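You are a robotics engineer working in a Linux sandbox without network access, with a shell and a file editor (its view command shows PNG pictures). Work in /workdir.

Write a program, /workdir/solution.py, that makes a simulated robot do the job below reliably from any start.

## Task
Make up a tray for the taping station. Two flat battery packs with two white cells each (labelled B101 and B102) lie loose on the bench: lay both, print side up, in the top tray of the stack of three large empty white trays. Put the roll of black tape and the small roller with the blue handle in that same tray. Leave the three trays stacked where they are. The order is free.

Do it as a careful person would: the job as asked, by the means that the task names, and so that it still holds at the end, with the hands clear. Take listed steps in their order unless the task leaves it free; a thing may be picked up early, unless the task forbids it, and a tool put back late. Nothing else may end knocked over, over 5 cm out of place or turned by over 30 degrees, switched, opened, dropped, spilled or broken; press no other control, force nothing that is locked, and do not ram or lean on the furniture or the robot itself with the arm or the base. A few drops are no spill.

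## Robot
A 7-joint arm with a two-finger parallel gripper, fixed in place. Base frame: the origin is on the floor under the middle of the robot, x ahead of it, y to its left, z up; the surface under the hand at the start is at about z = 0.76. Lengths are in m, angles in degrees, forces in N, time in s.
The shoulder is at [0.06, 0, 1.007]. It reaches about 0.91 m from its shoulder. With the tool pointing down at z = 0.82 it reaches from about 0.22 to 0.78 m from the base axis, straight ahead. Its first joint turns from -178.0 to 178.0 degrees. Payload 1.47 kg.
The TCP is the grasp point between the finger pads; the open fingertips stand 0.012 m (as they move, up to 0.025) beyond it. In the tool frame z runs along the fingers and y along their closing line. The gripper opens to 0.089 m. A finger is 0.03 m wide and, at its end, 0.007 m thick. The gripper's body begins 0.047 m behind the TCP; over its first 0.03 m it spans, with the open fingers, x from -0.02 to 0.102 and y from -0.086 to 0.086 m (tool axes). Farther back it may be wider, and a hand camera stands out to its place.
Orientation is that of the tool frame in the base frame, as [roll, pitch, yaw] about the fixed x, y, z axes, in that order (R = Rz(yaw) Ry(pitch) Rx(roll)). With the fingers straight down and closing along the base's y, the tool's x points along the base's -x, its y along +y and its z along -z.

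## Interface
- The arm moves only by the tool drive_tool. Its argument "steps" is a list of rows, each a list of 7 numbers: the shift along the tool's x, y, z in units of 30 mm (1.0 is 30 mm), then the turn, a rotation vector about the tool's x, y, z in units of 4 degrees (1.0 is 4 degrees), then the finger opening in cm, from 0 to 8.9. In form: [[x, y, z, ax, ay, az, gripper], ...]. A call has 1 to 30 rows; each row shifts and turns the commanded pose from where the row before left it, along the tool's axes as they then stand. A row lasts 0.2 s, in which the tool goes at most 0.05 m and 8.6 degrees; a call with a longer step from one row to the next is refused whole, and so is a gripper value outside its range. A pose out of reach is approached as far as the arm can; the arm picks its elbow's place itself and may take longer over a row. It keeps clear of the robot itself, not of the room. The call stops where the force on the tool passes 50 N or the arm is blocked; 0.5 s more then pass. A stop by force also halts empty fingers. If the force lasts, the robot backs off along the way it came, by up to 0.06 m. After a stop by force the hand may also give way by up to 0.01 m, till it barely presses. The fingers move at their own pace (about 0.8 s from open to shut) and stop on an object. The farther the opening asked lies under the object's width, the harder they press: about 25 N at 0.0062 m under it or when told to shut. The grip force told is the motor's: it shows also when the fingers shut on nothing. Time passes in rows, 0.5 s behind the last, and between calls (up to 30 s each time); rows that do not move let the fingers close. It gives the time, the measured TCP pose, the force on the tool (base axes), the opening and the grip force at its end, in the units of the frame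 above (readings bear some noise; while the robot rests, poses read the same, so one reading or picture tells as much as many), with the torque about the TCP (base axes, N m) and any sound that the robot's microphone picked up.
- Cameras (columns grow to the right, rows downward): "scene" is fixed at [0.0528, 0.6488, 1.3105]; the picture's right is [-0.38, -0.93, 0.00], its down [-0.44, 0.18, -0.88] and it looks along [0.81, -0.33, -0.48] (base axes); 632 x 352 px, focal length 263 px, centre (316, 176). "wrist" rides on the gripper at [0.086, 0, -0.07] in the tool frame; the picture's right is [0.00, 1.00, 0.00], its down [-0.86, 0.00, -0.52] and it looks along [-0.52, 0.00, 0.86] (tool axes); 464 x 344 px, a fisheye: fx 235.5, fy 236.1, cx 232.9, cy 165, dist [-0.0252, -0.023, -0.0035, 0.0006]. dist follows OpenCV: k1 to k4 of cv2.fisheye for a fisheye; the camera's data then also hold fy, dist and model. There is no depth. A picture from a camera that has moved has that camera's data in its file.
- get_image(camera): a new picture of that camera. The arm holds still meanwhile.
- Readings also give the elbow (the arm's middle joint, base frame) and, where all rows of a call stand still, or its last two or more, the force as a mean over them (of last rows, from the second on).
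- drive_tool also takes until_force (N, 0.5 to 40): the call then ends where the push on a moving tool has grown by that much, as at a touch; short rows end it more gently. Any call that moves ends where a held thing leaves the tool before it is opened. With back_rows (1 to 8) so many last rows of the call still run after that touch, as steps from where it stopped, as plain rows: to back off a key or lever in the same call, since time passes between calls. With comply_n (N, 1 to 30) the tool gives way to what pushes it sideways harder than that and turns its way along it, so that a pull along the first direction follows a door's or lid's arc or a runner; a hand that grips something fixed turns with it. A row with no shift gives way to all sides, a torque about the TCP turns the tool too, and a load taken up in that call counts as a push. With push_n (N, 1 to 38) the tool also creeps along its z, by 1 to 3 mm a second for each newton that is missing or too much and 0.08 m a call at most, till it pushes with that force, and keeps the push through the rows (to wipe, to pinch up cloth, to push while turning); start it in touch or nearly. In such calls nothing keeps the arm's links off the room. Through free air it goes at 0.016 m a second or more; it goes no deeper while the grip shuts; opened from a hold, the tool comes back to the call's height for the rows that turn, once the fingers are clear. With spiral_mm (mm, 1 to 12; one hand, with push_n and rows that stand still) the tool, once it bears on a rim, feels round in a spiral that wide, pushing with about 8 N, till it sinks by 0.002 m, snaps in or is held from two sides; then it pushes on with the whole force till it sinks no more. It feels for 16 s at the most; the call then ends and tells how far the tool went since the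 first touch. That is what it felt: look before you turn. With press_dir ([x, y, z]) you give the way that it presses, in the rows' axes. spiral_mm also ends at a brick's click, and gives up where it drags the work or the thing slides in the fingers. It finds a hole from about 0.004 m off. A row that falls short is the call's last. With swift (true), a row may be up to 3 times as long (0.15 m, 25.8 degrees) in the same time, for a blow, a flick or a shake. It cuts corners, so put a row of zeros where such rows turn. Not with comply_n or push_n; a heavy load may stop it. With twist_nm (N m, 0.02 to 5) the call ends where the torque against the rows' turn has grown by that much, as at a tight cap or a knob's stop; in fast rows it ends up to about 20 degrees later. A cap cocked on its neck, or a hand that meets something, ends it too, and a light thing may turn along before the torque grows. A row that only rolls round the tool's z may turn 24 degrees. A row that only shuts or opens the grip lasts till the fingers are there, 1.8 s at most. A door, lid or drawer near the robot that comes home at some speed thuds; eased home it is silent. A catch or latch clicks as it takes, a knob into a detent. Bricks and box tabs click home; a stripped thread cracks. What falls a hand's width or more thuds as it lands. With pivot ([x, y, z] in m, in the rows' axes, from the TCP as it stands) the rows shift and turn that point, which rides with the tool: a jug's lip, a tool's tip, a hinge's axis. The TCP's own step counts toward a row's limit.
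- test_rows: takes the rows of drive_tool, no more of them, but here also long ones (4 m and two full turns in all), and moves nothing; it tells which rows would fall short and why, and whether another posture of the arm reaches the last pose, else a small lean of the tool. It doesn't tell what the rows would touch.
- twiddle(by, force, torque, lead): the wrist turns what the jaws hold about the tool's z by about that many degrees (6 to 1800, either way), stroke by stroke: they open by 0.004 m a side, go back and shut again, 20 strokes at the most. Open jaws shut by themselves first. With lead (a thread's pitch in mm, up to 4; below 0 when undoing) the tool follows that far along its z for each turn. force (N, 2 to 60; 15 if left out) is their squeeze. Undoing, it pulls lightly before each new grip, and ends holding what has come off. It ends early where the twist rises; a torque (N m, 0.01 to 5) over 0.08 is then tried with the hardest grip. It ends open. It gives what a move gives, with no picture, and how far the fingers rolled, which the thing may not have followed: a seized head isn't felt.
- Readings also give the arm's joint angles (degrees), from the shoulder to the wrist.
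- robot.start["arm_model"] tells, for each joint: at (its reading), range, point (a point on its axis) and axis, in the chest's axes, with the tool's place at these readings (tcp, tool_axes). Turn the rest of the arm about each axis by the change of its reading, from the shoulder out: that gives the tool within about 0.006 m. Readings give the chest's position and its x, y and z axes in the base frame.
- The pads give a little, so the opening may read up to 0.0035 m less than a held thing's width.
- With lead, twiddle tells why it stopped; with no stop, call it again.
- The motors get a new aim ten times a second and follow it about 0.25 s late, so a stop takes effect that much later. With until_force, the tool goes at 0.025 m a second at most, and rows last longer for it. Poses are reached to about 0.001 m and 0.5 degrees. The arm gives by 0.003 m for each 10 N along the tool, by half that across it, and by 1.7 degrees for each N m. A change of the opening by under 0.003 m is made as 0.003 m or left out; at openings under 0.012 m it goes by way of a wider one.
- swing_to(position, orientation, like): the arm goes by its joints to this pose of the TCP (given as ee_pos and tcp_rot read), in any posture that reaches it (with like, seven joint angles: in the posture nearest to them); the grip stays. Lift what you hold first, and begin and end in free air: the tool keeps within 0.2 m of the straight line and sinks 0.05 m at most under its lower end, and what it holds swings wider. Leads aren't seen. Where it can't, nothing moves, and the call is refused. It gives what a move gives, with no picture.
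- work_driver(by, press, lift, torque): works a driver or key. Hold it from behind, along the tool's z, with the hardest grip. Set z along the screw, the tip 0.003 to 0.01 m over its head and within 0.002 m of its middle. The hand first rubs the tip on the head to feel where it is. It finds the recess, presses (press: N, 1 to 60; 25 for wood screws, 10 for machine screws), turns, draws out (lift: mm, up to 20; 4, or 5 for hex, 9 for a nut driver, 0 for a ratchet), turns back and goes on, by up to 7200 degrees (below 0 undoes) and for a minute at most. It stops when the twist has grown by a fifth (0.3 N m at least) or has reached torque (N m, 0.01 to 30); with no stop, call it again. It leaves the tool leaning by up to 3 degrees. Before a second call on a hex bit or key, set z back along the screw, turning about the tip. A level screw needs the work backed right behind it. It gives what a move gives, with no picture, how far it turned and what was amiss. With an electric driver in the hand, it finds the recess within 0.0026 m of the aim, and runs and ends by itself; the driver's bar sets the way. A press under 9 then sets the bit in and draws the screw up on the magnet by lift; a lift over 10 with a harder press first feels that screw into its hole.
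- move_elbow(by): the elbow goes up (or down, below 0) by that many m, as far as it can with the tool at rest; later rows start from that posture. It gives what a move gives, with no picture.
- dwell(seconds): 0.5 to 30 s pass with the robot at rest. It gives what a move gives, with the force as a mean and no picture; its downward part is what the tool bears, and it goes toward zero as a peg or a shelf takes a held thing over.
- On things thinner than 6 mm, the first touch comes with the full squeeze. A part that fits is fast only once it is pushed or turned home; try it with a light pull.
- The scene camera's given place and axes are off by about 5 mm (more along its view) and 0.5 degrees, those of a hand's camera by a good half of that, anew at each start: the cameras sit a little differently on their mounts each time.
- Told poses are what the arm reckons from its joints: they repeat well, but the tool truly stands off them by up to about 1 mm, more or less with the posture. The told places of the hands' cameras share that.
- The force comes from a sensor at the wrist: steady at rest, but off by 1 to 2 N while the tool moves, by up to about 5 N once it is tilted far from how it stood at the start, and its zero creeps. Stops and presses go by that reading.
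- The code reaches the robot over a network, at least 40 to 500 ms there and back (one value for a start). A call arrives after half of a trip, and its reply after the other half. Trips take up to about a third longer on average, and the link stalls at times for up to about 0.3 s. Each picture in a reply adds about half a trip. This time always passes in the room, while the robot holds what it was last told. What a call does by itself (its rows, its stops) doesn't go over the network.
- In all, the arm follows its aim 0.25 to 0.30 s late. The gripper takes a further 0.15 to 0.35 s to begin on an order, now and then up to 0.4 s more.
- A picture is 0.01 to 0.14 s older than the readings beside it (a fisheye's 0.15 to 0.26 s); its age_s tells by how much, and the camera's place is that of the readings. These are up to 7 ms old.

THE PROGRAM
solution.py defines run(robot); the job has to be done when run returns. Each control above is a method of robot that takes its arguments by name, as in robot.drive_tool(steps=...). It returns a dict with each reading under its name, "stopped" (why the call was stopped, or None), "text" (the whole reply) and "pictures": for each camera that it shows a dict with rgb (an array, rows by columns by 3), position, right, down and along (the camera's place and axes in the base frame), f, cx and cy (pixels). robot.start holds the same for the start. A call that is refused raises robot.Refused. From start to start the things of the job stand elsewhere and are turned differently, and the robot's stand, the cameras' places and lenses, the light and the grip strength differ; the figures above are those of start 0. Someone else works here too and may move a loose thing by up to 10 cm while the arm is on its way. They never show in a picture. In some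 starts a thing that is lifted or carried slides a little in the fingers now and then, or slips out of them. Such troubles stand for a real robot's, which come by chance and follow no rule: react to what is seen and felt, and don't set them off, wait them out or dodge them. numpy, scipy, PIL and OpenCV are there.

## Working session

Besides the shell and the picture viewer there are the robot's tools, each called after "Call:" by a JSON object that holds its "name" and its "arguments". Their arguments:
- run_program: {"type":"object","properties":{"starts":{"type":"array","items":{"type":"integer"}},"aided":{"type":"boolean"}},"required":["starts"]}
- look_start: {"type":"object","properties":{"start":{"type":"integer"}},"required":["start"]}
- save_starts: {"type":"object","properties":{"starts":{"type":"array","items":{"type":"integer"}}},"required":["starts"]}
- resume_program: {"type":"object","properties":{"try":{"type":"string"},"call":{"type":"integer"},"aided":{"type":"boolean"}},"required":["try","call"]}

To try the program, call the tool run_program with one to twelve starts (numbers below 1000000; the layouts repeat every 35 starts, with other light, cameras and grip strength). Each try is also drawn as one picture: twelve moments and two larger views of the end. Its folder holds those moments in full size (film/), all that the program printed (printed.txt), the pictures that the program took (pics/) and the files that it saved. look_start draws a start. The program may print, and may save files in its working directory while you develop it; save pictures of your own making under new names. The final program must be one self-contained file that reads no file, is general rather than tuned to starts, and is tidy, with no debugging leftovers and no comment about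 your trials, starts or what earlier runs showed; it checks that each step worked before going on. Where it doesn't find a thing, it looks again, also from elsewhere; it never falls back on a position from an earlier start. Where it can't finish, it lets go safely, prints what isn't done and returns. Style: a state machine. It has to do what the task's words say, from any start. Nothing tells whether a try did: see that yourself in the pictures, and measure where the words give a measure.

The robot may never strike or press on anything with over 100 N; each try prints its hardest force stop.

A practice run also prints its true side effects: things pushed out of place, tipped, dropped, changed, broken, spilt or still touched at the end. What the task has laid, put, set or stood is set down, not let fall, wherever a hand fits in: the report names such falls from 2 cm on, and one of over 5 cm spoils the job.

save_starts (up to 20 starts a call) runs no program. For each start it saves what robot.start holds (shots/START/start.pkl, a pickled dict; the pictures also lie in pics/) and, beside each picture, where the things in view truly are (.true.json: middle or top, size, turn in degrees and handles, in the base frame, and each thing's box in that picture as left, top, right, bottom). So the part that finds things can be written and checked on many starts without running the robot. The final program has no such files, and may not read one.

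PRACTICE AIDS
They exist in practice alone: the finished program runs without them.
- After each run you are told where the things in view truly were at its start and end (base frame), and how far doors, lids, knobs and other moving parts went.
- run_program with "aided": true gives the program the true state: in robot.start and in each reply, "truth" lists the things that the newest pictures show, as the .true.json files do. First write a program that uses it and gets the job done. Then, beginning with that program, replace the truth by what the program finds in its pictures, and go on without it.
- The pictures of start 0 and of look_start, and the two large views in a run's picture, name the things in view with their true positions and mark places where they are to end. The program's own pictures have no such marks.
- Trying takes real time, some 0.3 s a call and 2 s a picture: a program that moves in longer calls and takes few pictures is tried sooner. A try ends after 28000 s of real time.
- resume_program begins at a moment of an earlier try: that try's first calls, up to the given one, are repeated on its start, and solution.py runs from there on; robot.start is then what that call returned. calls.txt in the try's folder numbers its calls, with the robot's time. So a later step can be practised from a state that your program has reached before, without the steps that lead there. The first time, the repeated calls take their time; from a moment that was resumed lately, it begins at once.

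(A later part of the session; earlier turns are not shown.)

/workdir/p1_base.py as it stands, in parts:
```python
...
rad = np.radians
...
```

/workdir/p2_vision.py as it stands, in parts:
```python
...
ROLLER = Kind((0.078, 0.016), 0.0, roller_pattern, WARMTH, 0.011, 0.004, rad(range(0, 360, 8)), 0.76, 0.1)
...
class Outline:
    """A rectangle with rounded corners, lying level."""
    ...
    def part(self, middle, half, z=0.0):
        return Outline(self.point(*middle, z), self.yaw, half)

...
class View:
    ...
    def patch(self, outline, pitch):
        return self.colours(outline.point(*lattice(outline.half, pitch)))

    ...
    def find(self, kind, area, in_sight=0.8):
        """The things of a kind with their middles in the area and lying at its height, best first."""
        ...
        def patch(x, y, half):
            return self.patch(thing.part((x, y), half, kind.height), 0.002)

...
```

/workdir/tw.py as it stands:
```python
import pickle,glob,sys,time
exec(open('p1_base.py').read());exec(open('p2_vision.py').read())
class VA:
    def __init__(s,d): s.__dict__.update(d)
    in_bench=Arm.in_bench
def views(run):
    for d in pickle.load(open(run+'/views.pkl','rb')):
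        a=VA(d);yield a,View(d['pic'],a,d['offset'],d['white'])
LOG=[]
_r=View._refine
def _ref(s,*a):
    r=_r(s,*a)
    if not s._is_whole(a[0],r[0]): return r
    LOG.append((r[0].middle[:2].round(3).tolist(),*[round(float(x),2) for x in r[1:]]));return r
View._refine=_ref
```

```bash
cd /workdir && cat > t12.py <<'E'
from tw import *
ims=[]
for run,ns in(('runs/032_start37',(34,36)),('runs/032_start38',(33,35))):
  for a,v in views(run):
    if a.n not in ns: continue
    LOG.clear();v.find(ROLLER,Outline(np.array([.2,.13,0]),0,(.1,.1)),0.7);L=list(LOG)
    t=Outline(np.array([.158,.131,0]) if '37' in run else np.array([.156,.146,0]),rad(-86),ROLLER.half);r=_r(v,ROLLER,t)
    h=v.patch(r[0].part((-0.028,0),(0.035,0.005),0.011),0.002)
    print(a.n,L,r[1:],np.nanmean(h,axis=(0,1)),np.mean(h[...,2]>1.25*h[...,0]+0.05))
    m=np.nan_to_num(v.patch(Outline(np.array([.17,.14,.011]),0,(.07,.11)),0.0007))[::-1,:,::-1];ims.append(np.clip(m*225,0,255).astype('u1'))
cv2.imwrite('v/a.png',np.hstack(ims))
E
python3 t12.py
```

```text
Traceback (most recent call last):
  File "/workdir/t12.py", line 7, in <module>
    t=Outline(np.array([.158,.131,0]) if '37' in run else np.array([.156,.146,0]),rad(-86),ROLLER.half);r=_r(v,ROLLER,t)
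                                                                                                          ^^
NameError: name '_r' is not defined
```

View /workdir/v/a.png

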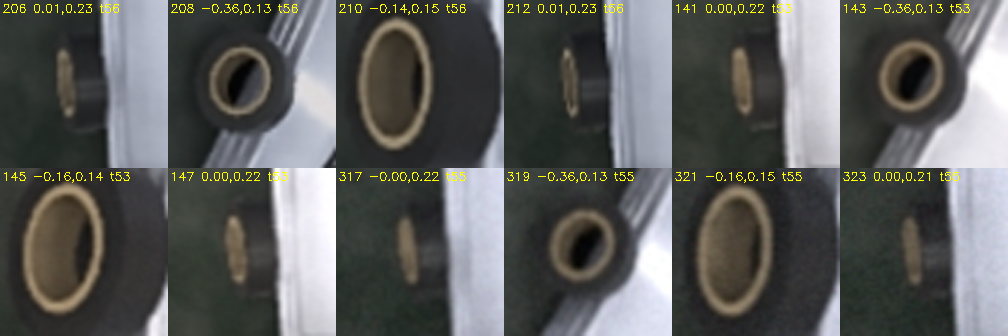

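```bash
cd /workdir && ls && cat mk.sh && cat p4_job.py
```

```text
__pycache__
b1.py
b2.py
b3.py
dbg.py
dev.py
e1.py
e2.py
e3.py
e4.py
e5.py
e6.py
e7.py
e8.py
e9.py
e_.py
ed.py
fake.py
grid.py
last.py
lib0.py
mk.sh
mont.py
mv.py
p1.bak
p1_base.py
p2.bak
p2_vision.py
p3.bak
p3_push.py
p4.bak
p4_job.py
pics
probe.py
ps.pkl
ps.py
runs
se.py
shots
sl.py
slip.py
slip2.py
sol_slip.bak
solution.py
start0
sv.py
t1.py
t10.py
t11.py
t12.py
t2.py
t3.py
t5.py
t6.py
t7.py
t8.py
t9.py
tab.py
te.py
te2.py
te3.py
te4.py
te5.py
te6.py
tl.py
tp.py
tq.py
tv.py
tv2.py
tw.py
v
vv.py
vv2.py
#!/bin/bash
cd /workdir; cat p1_base.py p2_vision.py p3_push.py p4_job.py "$@" > solution.py; python3 -m py_compile solution.py && wc -l solution.py


# ---------------------------------------------------------------- the job

WANTED = {ROLLER: 1, TAPE: 1, PACK: 2}
NAMES = {ROLLER: "roller", TAPE: "roll of tape", PACK: "battery pack"}
GRIP_WIDTH = {ROLLER: 0.017, TAPE: 0.062, PACK: 0.0055}
HANDLE_GRIPS = (-0.008, -0.03, -0.052)
SEAT_SLACK = 0.006
STACK_HOLDS = 2.2
MOST_SLIDE = 0.011
HOVER = 0.07
CARRY_LOW = 0.025
CARRY_PACK = 0.04
CARRY_HIGH = 0.07
CARRY_LINE = 0.17
GATE = TRAY.half[0] + PACK.half[0] + 0.05
FOLDED = 0.46
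BERTH = (-0.023, 0.035)
TRAY_REACH = 0.85
SURVEY_AZIMUTHS = (0.2, 0.9, -0.5, 0.55, -0.15, 1.4, -1.2)
SEARCH_PLACES = [(0.4, 0.13), (-0.36, 0.13), (0.0, 0.05), (0.62, 0.1), (-0.5, 0.08), (0.3, 0.33), (-0.3, 0.33)]
MOST_SETBACKS = 12
MOST_CORRECTIONS = 8
MOST_STEPS = 400


class State(Enum):
    FIND_TRAY = auto()
    MEASURE_BENCH = auto()
    TAKE_STOCK = auto()
    SEARCH = auto()
    LOOK_CLOSE = auto()
    PICK_UP = auto()
    SET_DOWN = auto()
    SHOVE = auto()
    PUSH = auto()
    NUDGE = auto()
    TAKE_AT_EDGE = auto()
    TURN_OVER = auto()
    BRING_OVER = auto()
    LAY_DOWN = auto()
    RECOVER = auto()
    PARK = auto()
    DONE = auto()


class Job:
    """The state machine: each state is the method of its name, which returns the next state."""

    def __init__(self, robot):
        self.robot, self.arm = robot, Arm(robot)
        self.camera_offset, self.white = np.zeros(3), None
        self.tray = self.lanes = None
        self.edge = self.level = 0.0
        self.stowed = {kind: [] for kind in WANTED}
        self.loose, self.clutter, self.failed_grips, self.jammed = [], [], [], []
        self.survey, self.search_places = cycle(SURVEY_AZIMUTHS), list(SEARCH_PLACES)
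        self.kind = self.thing = self.route = self.refuge = self.overreach = None
        self.setbacks, self.corrections, self.doubted = Counter(), Counter(), False

    def run(self):
        state = State.FIND_TRAY
        for _ in range(MOST_STEPS):
            try:
                state = getattr(self, state.name.lower())()
            except Setback as setback:
                print(f"{state.name}: {setback}")
                self.setbacks[self.kind] += 1
                state = State.DONE if state is State.PARK else State.RECOVER
            if state is State.DONE:
                break
        faults = [f"a {NAMES[kind]} is not in the tray" for kind in WANTED for _ in range(self.lacking(kind))]
        faults += [f"the {NAMES[kind]} does not lie flat in the tray" for kind, _ in self.astray()]
        print(f"Not done: {'; '.join(faults)}." if faults else "The tray is made up.")

    # ---- what is known

    def lacking(self, kind):
        return max(WANTED[kind] - len(self.stowed[kind]), 0)

    def worth_trying(self, kind):
        return self.setbacks[kind] < MOST_SETBACKS * WANTED.get(kind, 1)

    def chores(self):
        return [kind for kind in WANTED if self.lacking(kind) and self.worth_trying(kind)]

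    def pockets(self):
        """The floors of the far and the near pocket."""
        return [self.tray.part((0.0, side * POCKET_OFFSET), POCKET_HALF, TRAY_FLOOR) for side in (1, -1)]

    def berths(self):
        """The places kept for the packs that are still to come."""
        return [pocket.part(BERTH, PACK.half) for pocket in self.pockets()
                if all(pocket.distance(pack.middle) > 0 for pack in self.stowed[PACK])]

    def kept_free(self):
        """The berths, and before each the room for the lead and the fingers."""
        return [part for berth in self.berths() for part in (berth, berth.part((-0.03, -0.07), (0.06, 0.04)))]

    def in_tray(self):
        return sum(self.stowed.values(), [])

    def seated(self, kind, thing):
        foot = replace(thing, half=(0.075, 0.006)) if kind is ROLLER else thing
        return min(pocket.distance(foot.border()).max() for pocket in self.pockets()) < SEAT_SLACK

    def astray(self):
        """What lies on the tray's walls, on something else or in a pack's way, as (kind, thing)."""
        def in_the_way(thing):
            others = [other for other in self.in_tray() if other is not thing]
            return clearance(thing.border(), others + self.kept_free()).min() < -0.006

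        return [(kind, thing) for kind in sorted(WANTED, key=lambda kind: kind is not self.kind)
                for thing in self.stowed[kind]
                if not self.seated(kind, thing) or kind is not PACK and in_the_way(thing)]

    def take_up(self, kind, thing):
        """Make it the thing to work on, at about the height at which it must lie where it is."""
        if self.tray.distance(thing.middle) < 0:
            level = TRAY_FLOOR if self.seated(kind, thing) else ON_WALLS
        else:
            level = TRAY_RIM / 2 if self.tray.distance(thing.border()).min() < -0.004 else 0.0
        self.kind, self.thing = kind, replace(thing, middle=at_height(thing.middle, level))

    def ground(self, points):
        """The greatest height of the bench, the tray and the packs in it under the points."""
        inside = self.tray.part((0.0, 0.0), np.add(POCKET_HALF, (0.0, POCKET_OFFSET)))
        return np.select([clearance(points, self.stowed[PACK]) < 0, clearance(points, self.pockets()) < -0.002,
                          inside.distance(points) < -0.002, self.tray.distance(points) < 0],
                         [TRAY_FLOOR + PACK.height, TRAY_FLOOR, TRAY_DIVIDER, TRAY_RIM], 0.0).max()

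    def obstacles(self):
        others = [other for other in self.loose + self.in_tray() + self.clutter
                  if np.linalg.norm((other.middle - self.thing.middle)[:2]) > 0.03]
        return [self.tray, *others] if self.thing.on_bench else others

    def back_of_bench(self):
        """The station's equipment stands behind the tray's middle; the work is done before it."""
        return Outline((self.tray.middle[1] + 1.0) * AWAY, 0.0, (2.0, 1.0))

    # ---- looking and getting about

    def view(self):
        picture = self.robot.get_image(camera="wrist")["pictures"]["wrist"]
        white = np.percentile(picture["rgb"], 97) if self.white is None else self.white
        return View(picture, self.arm, self.camera_offset, white)

    def travel(self, pose, then=()):
        """Swing the empty hand to the pose, over the things and well out from the shoulder."""
        arm, via = self.arm, []
        for point in np.linspace(arm.place, pose[0], 5)[[1, 3]]:
            radius = max(np.linalg.norm((point - arm.shoulder)[:2]), 0.42)
            via.append(at_height(arm.shoulder + radius * heading(arm.bearing(point)), max(point[2], 0.15)))
        arm.swing(arm.posture_for(pose, then), via)

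    def look_at(self, target, height, azimuth=None):
        azimuth = self.arm.bearing(target) if azimuth is None else azimuth
        for tilt in np.arange(0.0, 1.0, 0.15):
            axes = from_above(azimuth, 0.35 + tilt)
            place = at_height(target, height) - height * np.tan(tilt) * heading(azimuth) - axes @ CAMERA_MOUNT
            if self.arm.spare_reach(place, axes) > 2 * SPARE_REACH:
                self.travel((place, axes))
                self.arm.set_grip(FULLY_OPEN)
                return self.view()
        raise Setback("the place is too far to look at")

    def sight_tray(self, target, azimuth):
        view = self.look_at(target - 0.045 * heading(azimuth), 0.45, azimuth)
        for tray in view.find(FILLED_TRAY, Outline(target, azimuth, (0.11, 0.11)), in_sight=0.6):
            self.tray = Outline(tray.middle, azimuth - np.pi / 2 + wrap(tray.yaw - azimuth + np.pi / 2, np.pi), TRAY.half)
            return view
        raise Setback("the tray is not in sight")

    def make_sure_it_is_there(self):
        """A last look before the hand goes down; after one doubt, the fresh close look is trusted."""
        self.doubted = not self.doubted and self.view().misses(self.kind, self.thing)
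        if self.doubted:
            raise Setback(f"the {NAMES[self.kind]} is no longer where it was seen")

    def touch_down(self, expected, force=2.5):
        """Lower the hand till it touches; gives how far above the expected height of the TCP that was."""
        arm = self.arm
        for height, step in [(expected + 0.007, 0.005), (expected - 0.012, 0.0015)]:
            if arm.place[2] > height and arm.glide([(at_height(arm.place, height), arm.axes)], step, touch=force):
                return arm.place[2] - expected
        raise Setback("nothing was felt under the hand")

    def hover_before(self, opening, poses):
        self.travel(raised(poses[0], HOVER), poses)
        self.arm.set_grip(opening)

    def descend(self, pose):
        if self.arm.glide([pose], 0.005, touch=3.5) and self.arm.place[2] > pose[0][2] + 0.003:
            raise Setback("the fingers came down on something")

    def stroke(self, poses, force=14.0):
        """Push along the poses, back off and rise. True if that much resistance cut the stroke short."""
        arm = self.arm
        resisted = arm.glide(poses, 0.005, rad(3), touch=force)
        back = 0.004 * unit(poses[-2][0] - poses[-1][0])
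        arm.glide([(arm.place + back + rise * UP, arm.axes) for rise in (0.001, HOVER)])
        return resisted

    # ---- states: getting to know the place

    def find_tray(self):
        arm = self.arm
        azimuth = next(self.survey) - azimuth_of(arm.frame[:, 0])
        self.travel((at_height(arm.shoulder, 0.38) + 0.4 * heading(azimuth), from_above(azimuth, 0.7)))
        view = self.view()
        for tray in view.find(TRAY, Outline(at_height(view.place, 0.0), 0.0, (0.6, 0.6)), in_sight=0.6):
            inside = view.patch(tray.part((0.0, 0.0), (0.11, 0.16), TRAY_FLOOR), 0.004) @ GREY
            empty = np.nanpercentile(inside, 2) > 0.6 * np.nanmedian(inside)
            if empty and np.linalg.norm((tray.middle - arm.shoulder)[:2]) < TRAY_REACH:
                bearing = arm.bearing(tray.middle)
                arm.move_frame(tray.middle, bearing + wrap(tray.yaw + np.pi / 2 - bearing, np.pi) - np.pi / 2)
                return State.MEASURE_BENCH
        raise Setback("no stack of empty trays is in sight from here")

    def measure_bench(self):
        """Calibrate the camera over the white tray, then tie the frame to the bench's front edge."""
        arm = self.arm
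        view = self.look_at(0.02 * AWAY, 0.22, np.pi / 2)
        floor = view.patch(Outline(TRAY_FLOOR * UP + 0.1 * AWAY, 0.0, (0.1, 0.05)), 0.004)
        self.white = np.nanmedian(floor, axis=(0, 1)) * view.white
        for _ in range(4):
            self.camera_offset += View(view.lens, arm, self.camera_offset, self.white).camera_offset(arm)
        if np.linalg.norm(self.camera_offset) > 0.015:
            self.camera_offset = np.zeros(3)
        view = self.sight_tray(np.zeros(3), np.pi / 2)
        tray, self.tray = self.tray, None
        edge = view.front_edge(-0.39, -0.21)
        if edge is None:
            raise Setback("the bench's edge is not in sight")
        angle = np.arctan(edge[1])
        depth = (tray.middle - edge(0.0) * AWAY) @ heading(angle + np.pi / 2)
        arm.move_frame(tray.middle - depth * heading(angle + np.pi / 2), angle)
        self.tray = Outline(depth * AWAY, tray.yaw - angle, TRAY.half)
        self.lanes = open_lanes(arm)
        return State.SEARCH

    def on_the_walls(self, view, kind):
        """The things of a kind that lie over the tray's walls or, in a pack's case, lean on one of its sides."""
        tray = self.tray
        things = view.find(kind, tray.part((0.0, -0.02), np.add(TRAY.half, (0.08, 0.02)), ON_WALLS), in_sight=0.6)
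        for side in (1, -1) if kind is PACK else ():
            slope = side * rad(17) * heading(tray.yaw + np.pi / 2)
            flank = tray.part((side * (TRAY.half[0] + 0.05), -0.08), (0.05, 0.1), TRAY_RIM)
            things += view.levelled(tray.point(side * TRAY.half[0], 0.0, TRAY_RIM), slope).find(kind, flank)
        return [thing for thing in things if tray.distance(thing.border()).min() < -0.004]

    def take_stock(self):
        """See what lies in the tray, and how."""
        view = self.sight_tray(self.tray.middle, self.tray.yaw + np.pi / 2)
        floor = self.tray.part((0.0, 0.0), TRAY.half, TRAY_FLOOR)
        for kind, count in WANTED.items():
            found = [thing for thing in view.find(kind, floor) if self.seated(kind, thing)]
            for thing in self.on_the_walls(view, kind):
                if clearance(thing.middle, found) > 0:
                    found.append(thing)
            self.stowed[kind] = found[:count]
        for kind, thing in self.astray():
            if self.corrections[kind] < MOST_CORRECTIONS:
                self.corrections[kind] += 1
                self.stowed[kind].remove(thing)
                self.take_up(kind, thing)
                return State.LOOK_CLOSE
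        return State.SEARCH if self.chores() else State.PARK

    def loose_things(self, view, target, half):
        area = Outline(at_height(target, 0.0), 0.0, half)
        found = {kind: [thing for thing in view.find(kind, area, in_sight=0.7)
                        if self.tray.distance(thing.middle) > -0.01][:self.lacking(kind)]
                 for kind in WANTED if self.lacking(kind)}
        self.loose = sum(found.values(), [])
        return found

    def sees_upended_tape(self, view, target):
        """A roll that slipped at the rim may stand on its edge beside the tray."""
        area = Outline(at_height(target, 0.0), 0.0, (0.27, 0.17))
        for roll in view.find(UPENDED_TAPE, area) if self.setbacks[TAPE] else []:
            if 0 < self.tray.distance(roll.middle) < 0.1:
                self.kind, self.thing = TAPE, roll
                return True
        return False

    def search(self):
        """Look the bench over, part by part; the small things go first, as they hinder the pushing."""
        self.kind = None
        for place in list(self.search_places):
            view = self.look_at(at_height(place, 0.0), 0.42)
            found = self.loose_things(view, place, (0.3, 0.2))
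            self.clutter, self.edge = view.clutter([self.tray, *self.loose]), 0.0
            for kind in self.chores():
                if found[kind]:
                    self.take_up(kind, found[kind][0])
                    self.search_places.sort(key=lambda other: other != place)
                    return State.LOOK_CLOSE
< truncated lines 376-425 >
...ons.append((0.006 * abs(slant) + 0.008 * packs_pass - merit.max(),
                                points[merit.argmax(), 0], azimuth))
        return [option[1:] for option in sorted(options, key=lambda option: option[0])]

    def grips(self):
        """Ways to take the thing as (point, azimuth, opening), the best first."""
        thing, options = self.thing, []
        bearing = self.arm.bearing(thing.middle)
        if self.kind is TAPE:
            ways = [(0.0, bearing, skew, FULLY_OPEN) for skew in rad(range(-90, 91, 10))]
        else:
            ways = [(along, thing.yaw + half_turn, skew, 0.034 + 0.05 * abs(skew))
                    for along in HANDLE_GRIPS for half_turn in (0.0, np.pi)
                    for skew in rad(range(-50, 51, 10))]
        for along, azimuth, skew, opening in ways:
            azimuth = bearing + wrap(azimuth + skew - bearing)
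            sweep = Outline(thing.point(along, 0.0), azimuth, (FINGER_HALF_WIDTH, opening / 2 + FINGER_THICKNESS))
            point = at_height(sweep.middle, self.ground(sweep.point(*lattice(sweep.half, 0.003))))
            marks = finger_marks(point, azimuth, opening)
            cost = (abs(skew) + 6 * abs(along) + 0.2 * abs(azimuth - bearing) + 0.5 * max(-np.sin(azimuth), 0)
                    + 100 * max(0.006 - clearance(marks, self.obstacles()).min(), 0)
                    + 5 * max(-self.back_of_bench().distance(marks).min(), 0) * (point[2] == 0)
                    + 60 * max(point[2] - thing.middle[2], 0)
                    + 0.4 * sum(abs(wrap(azimuth - tried)) < 0.25 for tried in self.failed_grips))
            options.append((cost, point, azimuth, opening))
        options.sort(key=lambda option: option[0])
        return [option[1:] for option in options if option[0] < options[0][0] + 1.5]

    def route_to(self, spot, point, azimuths, lean, overhang):
        """The poses from the point, in over the near pocket, to the spot; low while clear of the tray."""
        entry = np.array([np.clip(point[0], -0.09, 0.09), CARRY_LINE, 0.0])
        corners = [point, spot] if self.thing.on_tray else [point, entry, spot]
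        route = []
        for under, azimuth in zip(along_line(corners, 13), np.linspace(*azimuths, 13)):
            height = np.interp(self.tray.distance(under) - overhang, [0.04, 0.1], [CARRY_HIGH, CARRY_LOW])
            route.append(astride(at_height(under, height), azimuth, lean, GRIP_WIDTH[self.kind]))
        return [*route, astride(spot, azimuths[1], lean, GRIP_WIDTH[self.kind])]

    def plan_carry(self):
        """The opening, the gripping pose and the route to the tray; the hand keeps its lean all the way."""
        arm, thing, width = self.arm, self.thing, GRIP_WIDTH[self.kind]
        for leans, (point, azimuth, opening) in product((LEANS, UTMOST_LEANS), self.grips()):
            leans = [lean for lean in leans if arm.spare_reach(*astride(point, azimuth, lean, width)) > SPARE_REACH]
            if not leans:
                continue
            forward = np.cos(azimuth - thing.yaw) > 0
            behind = np.linalg.norm((thing.middle - point)[:2]) * (1 if forward else -1)
            for (spot, final), lean in product(self.free_spots(behind, 0.0 if forward else np.pi)[:4], leans):
                pose = astride(point, azimuth, lean, width)
                route = self.route_to(spot, point, (azimuth, final), lean, thing.half[0] + abs(behind))
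                if all(SPARE_REACH < arm.spare_reach(*step) < FOLDED for step in route) and any(
                        arm.follow(joints, route) is not None for _, joints in arm.postures(*pose)):
                    return opening, pose, route
        raise Setback(f"the {NAMES[self.kind]} is out of reach")

    def grip(self):
        arm, width = self.arm, GRIP_WIDTH[self.kind]
        arm.set_grip(0.0)
        if not max(width - 0.007, 0.0015) < arm.opening < width + 0.005:
            raise Setback(f"the fingers did not get the {NAMES[self.kind]}")
        arm.least_hold = arm.opening / 2

    def pick_up(self):
        opening, pose, self.route = self.plan_carry()
        self.failed_grips.append(azimuth_of(pose[1][:, 0]))
        self.travel(raised(pose, HOVER), [pose, *self.route])
        self.make_sure_it_is_there()
        self.arm.set_grip(opening)
        self.descend(pose)
        self.refuge = pose
        self.grip()
        self.failed_grips.clear()
        return State.SET_DOWN

    def set_down(self):
        self.arm.glide(self.route[:-1], 0.035, rad(8))
        self.release(self.route[-1])
        return State.TAKE_STOCK

    def release(self, pose):
        arm = self.arm
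        self.touch_down(pose[0][2])
        arm.least_hold = self.refuge = None
        arm.set_grip(min(arm.opening + 0.008, FULLY_OPEN))
        arm.shift(0.025 * UP, step=0.006)
        arm.shift((HOVER - 0.025) * UP)

    def away_from_tray(self, azimuth):
        return max(heading(azimuth), -heading(azimuth),
                   key=lambda way: self.tray.distance(self.thing.middle + 0.01 * way))

    def hemmed_in(self):
        """Whether a grip has failed on a roller whose handle lies close along the tray's side."""
        gaps = self.tray.distance(self.thing.point(np.array(HANDLE_GRIPS), 0.0))
        return self.kind is ROLLER and bool(self.failed_grips) and 0 < gaps.min() and gaps.max() < 0.045

    def shove(self):
        """Topple an upended roll, or push the roller's handle out from the tray to make room for a finger."""
        thing = self.thing
        self.setbacks[self.kind] += 1
        self.failed_grips.clear()
        if self.kind is TAPE:
            outward = self.away_from_tray(thing.yaw)
            points = [at_height(thing.middle + way * outward, TRAY_RIM + 0.004) for way in (-0.05, 0.05)]
        else:
            outward = self.away_from_tray(thing.yaw + np.pi / 2)
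            aside = max(0.023 - self.tray.distance(thing.point(-0.1, 0.0)), 0.0)
            points = [at_height(thing.point(along, 0.0) + (aside + out) * outward, 0.001)
                      for along, out in [(-0.1, 0.0), (-0.08, 0.0), (-0.045, 0.035)]]
        bearing = self.arm.bearing(thing.middle)
        azimuth = bearing + wrap(thing.yaw + np.pi / 2 - bearing, np.pi)
        poses = [astride(point, azimuth, 0.0, 0.0) for point in points]
        self.hover_before(0.0, poses)
        self.descend(poses[0])
        self.stroke(poses)
        return State.TAKE_STOCK

    # ---- states: the packs

    def planner(self):
        obstacles = [self.back_of_bench(), *self.obstacles()]
        return PushPlanner(self.arm, obstacles, self.lanes, -1 if self.thing.overturned else 1)

    def push(self):
        planner = self.planner()
        if planner.can_take(self.thing, self.edge):
            return State.TAKE_AT_EDGE
        opening, poses, expected = planner.next_stroke(self.thing, self.edge)
        self.hover_before(opening, poses)
        self.make_sure_it_is_there()
        place, axes = poses[0]
        if (place + axes @ [-FINGER_HALF_WIDTH, 0.0, tip_length(opening)])[1] > self.edge + 0.008:
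            level = self.touch_down(place[2])
            if level > 0.004:
                raise Setback("the fingers came down on something")
            self.level = level
        else:
            self.descend(raised(poses[0], self.level + 0.001))
        self.setbacks[PACK] += self.stroke([raised(pose, self.level + 0.001) for pose in poses])
        self.thing = expected
        return State.LOOK_CLOSE

    def nudge(self):
        """A pack on the tray's walls is pushed into a pocket or, if it is mostly outside, back on the bench."""
        pack = self.thing
        if pack.on_tray:
            trespass = min(self.pockets(), key=lambda pocket: pocket.distance(pack.middle)).distance
        else:
            def trespass(points):
                return -self.tray.distance(points)
        way, poses = self.planner().nudge(pack, trespass, self.jammed)
        tips = np.array([place + tip_length(0.0) * axes[:, 2] for place, axes in poses])
        swept = tips[:, None] + Outline(np.zeros(3), 0.0, (0.02, 0.02), 0.02).border()
        poses = [raised(pose, max(self.ground(swept), TRAY_DIVIDER) + 0.002) for pose in poses]
        self.hover_before(0.0, poses)
        self.descend(poses[0])
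        if self.stroke(poses, STACK_HOLDS):
            self.jammed.append(way)
        return State.TAKE_STOCK

    def holding(self, far_edge, azimuth, dip):
        """The pose that has the middle of the held pack's far edge at that point."""
        axes = from_side(azimuth, dip, np.sign(self.arm.axes[2, 1]))
        return far_edge - self.overreach * axes[:, 2] + PACK.height / 2 * np.cos(dip) * UP, axes

    def take_at_edge(self):
        arm, pack = self.arm, self.thing
        azimuth = wrap(pack.yaw - np.pi / 2)
        inward = heading(azimuth)
        place, axes = edge_pose(arm, pack.middle - inward * (pack.middle[1] - self.edge) / inward[1], azimuth)
        axes = axes @ spin(np.pi * pack.overturned)
        before, beyond = (place - RUN_UP * inward, axes), (place + 0.006 * inward, axes)
        try:
            arm.set_grip(EDGE_OPENING)
            self.travel(raised(before, LEVEL_HOVER), [before, beyond])
            if not arm.can_glide([before, beyond]):
                raise Setback("the level hand has no room at this part of the edge")
        except Setback:
            self.lanes &= np.abs(LANES - pack.middle[0]) > 0.035
            raise
        arm.glide([raised(before, 0.09)])
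        self.make_sure_it_is_there()
        arm.glide([before])
        if arm.glide([(place - 0.008 * inward, axes)], 0.005, touch=3.0):
            raise Setback("the fingers met the pack's side")
        arm.glide([beyond], 0.0015, touch=2.5)
        arm.glide([(at_height(arm.place - 0.002 * inward, place[2]), axes)])
        self.grip()
        self.overreach = (pack.middle - arm.place) @ inward + PACK.half[1]
        self.refuge = self.holding(np.array([pack.middle[0], CARRY_LINE, 0.0]), np.pi / 2, rad(45))
        return State.TURN_OVER if pack.overturned else State.BRING_OVER

    def turn_over(self):
        """A pack that has fallen print side down is rolled half round in the hand."""
        arm = self.arm
        arm.glide([(arm.place + 0.13 * UP, arm.axes @ spin(-np.sign(arm.joints[6]) * angle))
                   for angle in rad([0, 90, 180])])
        self.refuge = (self.refuge[0], self.refuge[1] @ spin(np.pi))
        return State.BRING_OVER

    def bring_over(self):
        """Carry the pack low along the bench to the tray's side; a touch there tells how it sits in the fingers."""
        arm = self.arm
        start, axes = raised(self.refuge, CARRY_PACK)
        gate = np.array([np.clip(start[0], -GATE, GATE), *start[1:]])
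        arm.glide([(arm.place + 0.012 * UP, arm.axes), (start, axes), (gate, axes)], 0.02, rad(6))
        if self.touch_down(self.refuge[0][2], force=1.5) > MOST_SLIDE:
            raise Setback("the pack has slid in the fingers")
        return State.LAY_DOWN

    def lay_down(self):
        """Lift the pack beside the tray, swing it in over the near pocket and let it down in its berth."""
        arm, berth = self.arm, self.berths()[0]
        azimuth = berth.yaw + np.pi / 2
        far_edge = berth.point(0.0, PACK.half[1])
        for dip in rad([45, 52, 59, 66]):
            pose = self.holding(far_edge - 0.015 * heading(azimuth), azimuth, dip)
            drawn_back = (pose[0] - 0.06 * heading(azimuth) - 0.04 * UP, pose[1])
            if arm.spare_reach(*drawn_back) < FOLDED:
                break
        above = raised(pose, 0.045)
        arm.glide([(at_height(arm.place, above[0][2]), arm.axes)], 0.02)
        entry = next((point for point in np.linspace([above[0][0], *arm.place[1:]], above[0], 12)
                      if arm.spare_reach(point, arm.axes) < FOLDED - 0.02), above[0])
        posture = arm.posture_for(above, [pose, drawn_back], nearness=0.5)
        arm.swing(posture, [entry], stiffness=(6, 6, 6), tolerance=0.008)
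        self.let_down(pose, 0.015)
        return State.TAKE_STOCK

    def stand_on_edge(self, pose, advance):
        """Stand the held pack on its far edge; if it has slid, square it up and follow it down with loose fingers."""
        arm, axes = self.arm, pose[1]
        forward, dip = unit(at_height(axes[:, 2], 0.0)), np.arcsin(-axes[2, 2])
        early = self.touch_down(pose[0][2], force=1.5)
        ahead = arm.place + np.clip(advance - early / np.tan(dip), -advance, 1.5 * advance) * forward
        arm.glide([(arm.place + 0.002 * UP, axes), (ahead + 0.002 * UP, axes), (ahead, axes)], 0.005)
        arm.least_hold = self.refuge = None
        home = (arm.place + early / np.sin(dip) * axes[:, 2], axes)
        if early > OVERHANG * np.sin(dip):
            arm.glide([home], 0.003, touch=7.0)
        if early > 0.004:
            arm.set_grip(0.012)
            arm.glide([home], 0.003, touch=2.0)

    def let_down(self, pose, advance):
        """Stand the pack on its far edge, lower its near edge on the lower finger and draw that out."""
        self.stand_on_edge(pose, advance)
        arm, axes = self.arm, pose[1]
        forward, dip = unit(at_height(axes[:, 2], 0.0)), np.arcsin(-axes[2, 2])
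        opening = 0.012 + OVERHANG * np.tan(dip - rad(12))
        arm.set_grip(opening)
        floor = pose[0][2] - self.overreach * np.sin(dip) - PACK.height / 2 * np.cos(dip)
        far_edge = at_height(arm.place + (arm.place[2] - floor) / np.tan(dip) * forward, floor)
        lower_tip = axes @ [0.0, -np.sign(axes[2, 1]) * opening / 2, tip_length(opening)]
        arm.glide([(far_edge - back * forward + height * UP - lower_tip, axes)
                   for back, height in [(0.068, 0.03), (0.086, 0.01), (0.11, 0.008)]], 0.004)
        arm.shift(HOVER * UP - 0.015 * forward)

    # ---- states: trouble and the end

    def recover(self):
        """Put back what is held, get the hand clear and look again."""
        arm = self.arm
        if self.setbacks[self.kind] > 3 * MOST_SETBACKS or not self.worth_trying(None):
            return State.PARK
        if arm.least_hold is not None:
            arm.shift(0.03 * UP)
            arm.glide([(at_height(self.refuge[0], arm.place[2]), self.refuge[1])])
            if self.kind is PACK:
                self.let_down(self.refuge, 0.0)
            else:
                self.release(self.refuge)
        elif arm.grip == 0.0:
            arm.set_grip(min(arm.opening + 0.012, FULLY_OPEN))
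        if arm.axes[2, 2] > -0.1 and arm.place[2] < 0.01:
            arm.shift(-0.05 * arm.axes[:, 2])
        clear = LEVEL_HOVER + 0.06 * arm.axes[2, 2]
        if arm.place[2] < clear:
            arm.shift((clear - arm.place[2]) * UP)
        return State.FIND_TRAY if self.tray is None else State.TAKE_STOCK

    def park(self):
        if self.arm.place[2] < 0.2:
            self.arm.shift(0.1 * UP)
        return State.DONE


def run(robot):
    Job(robot).run()
```

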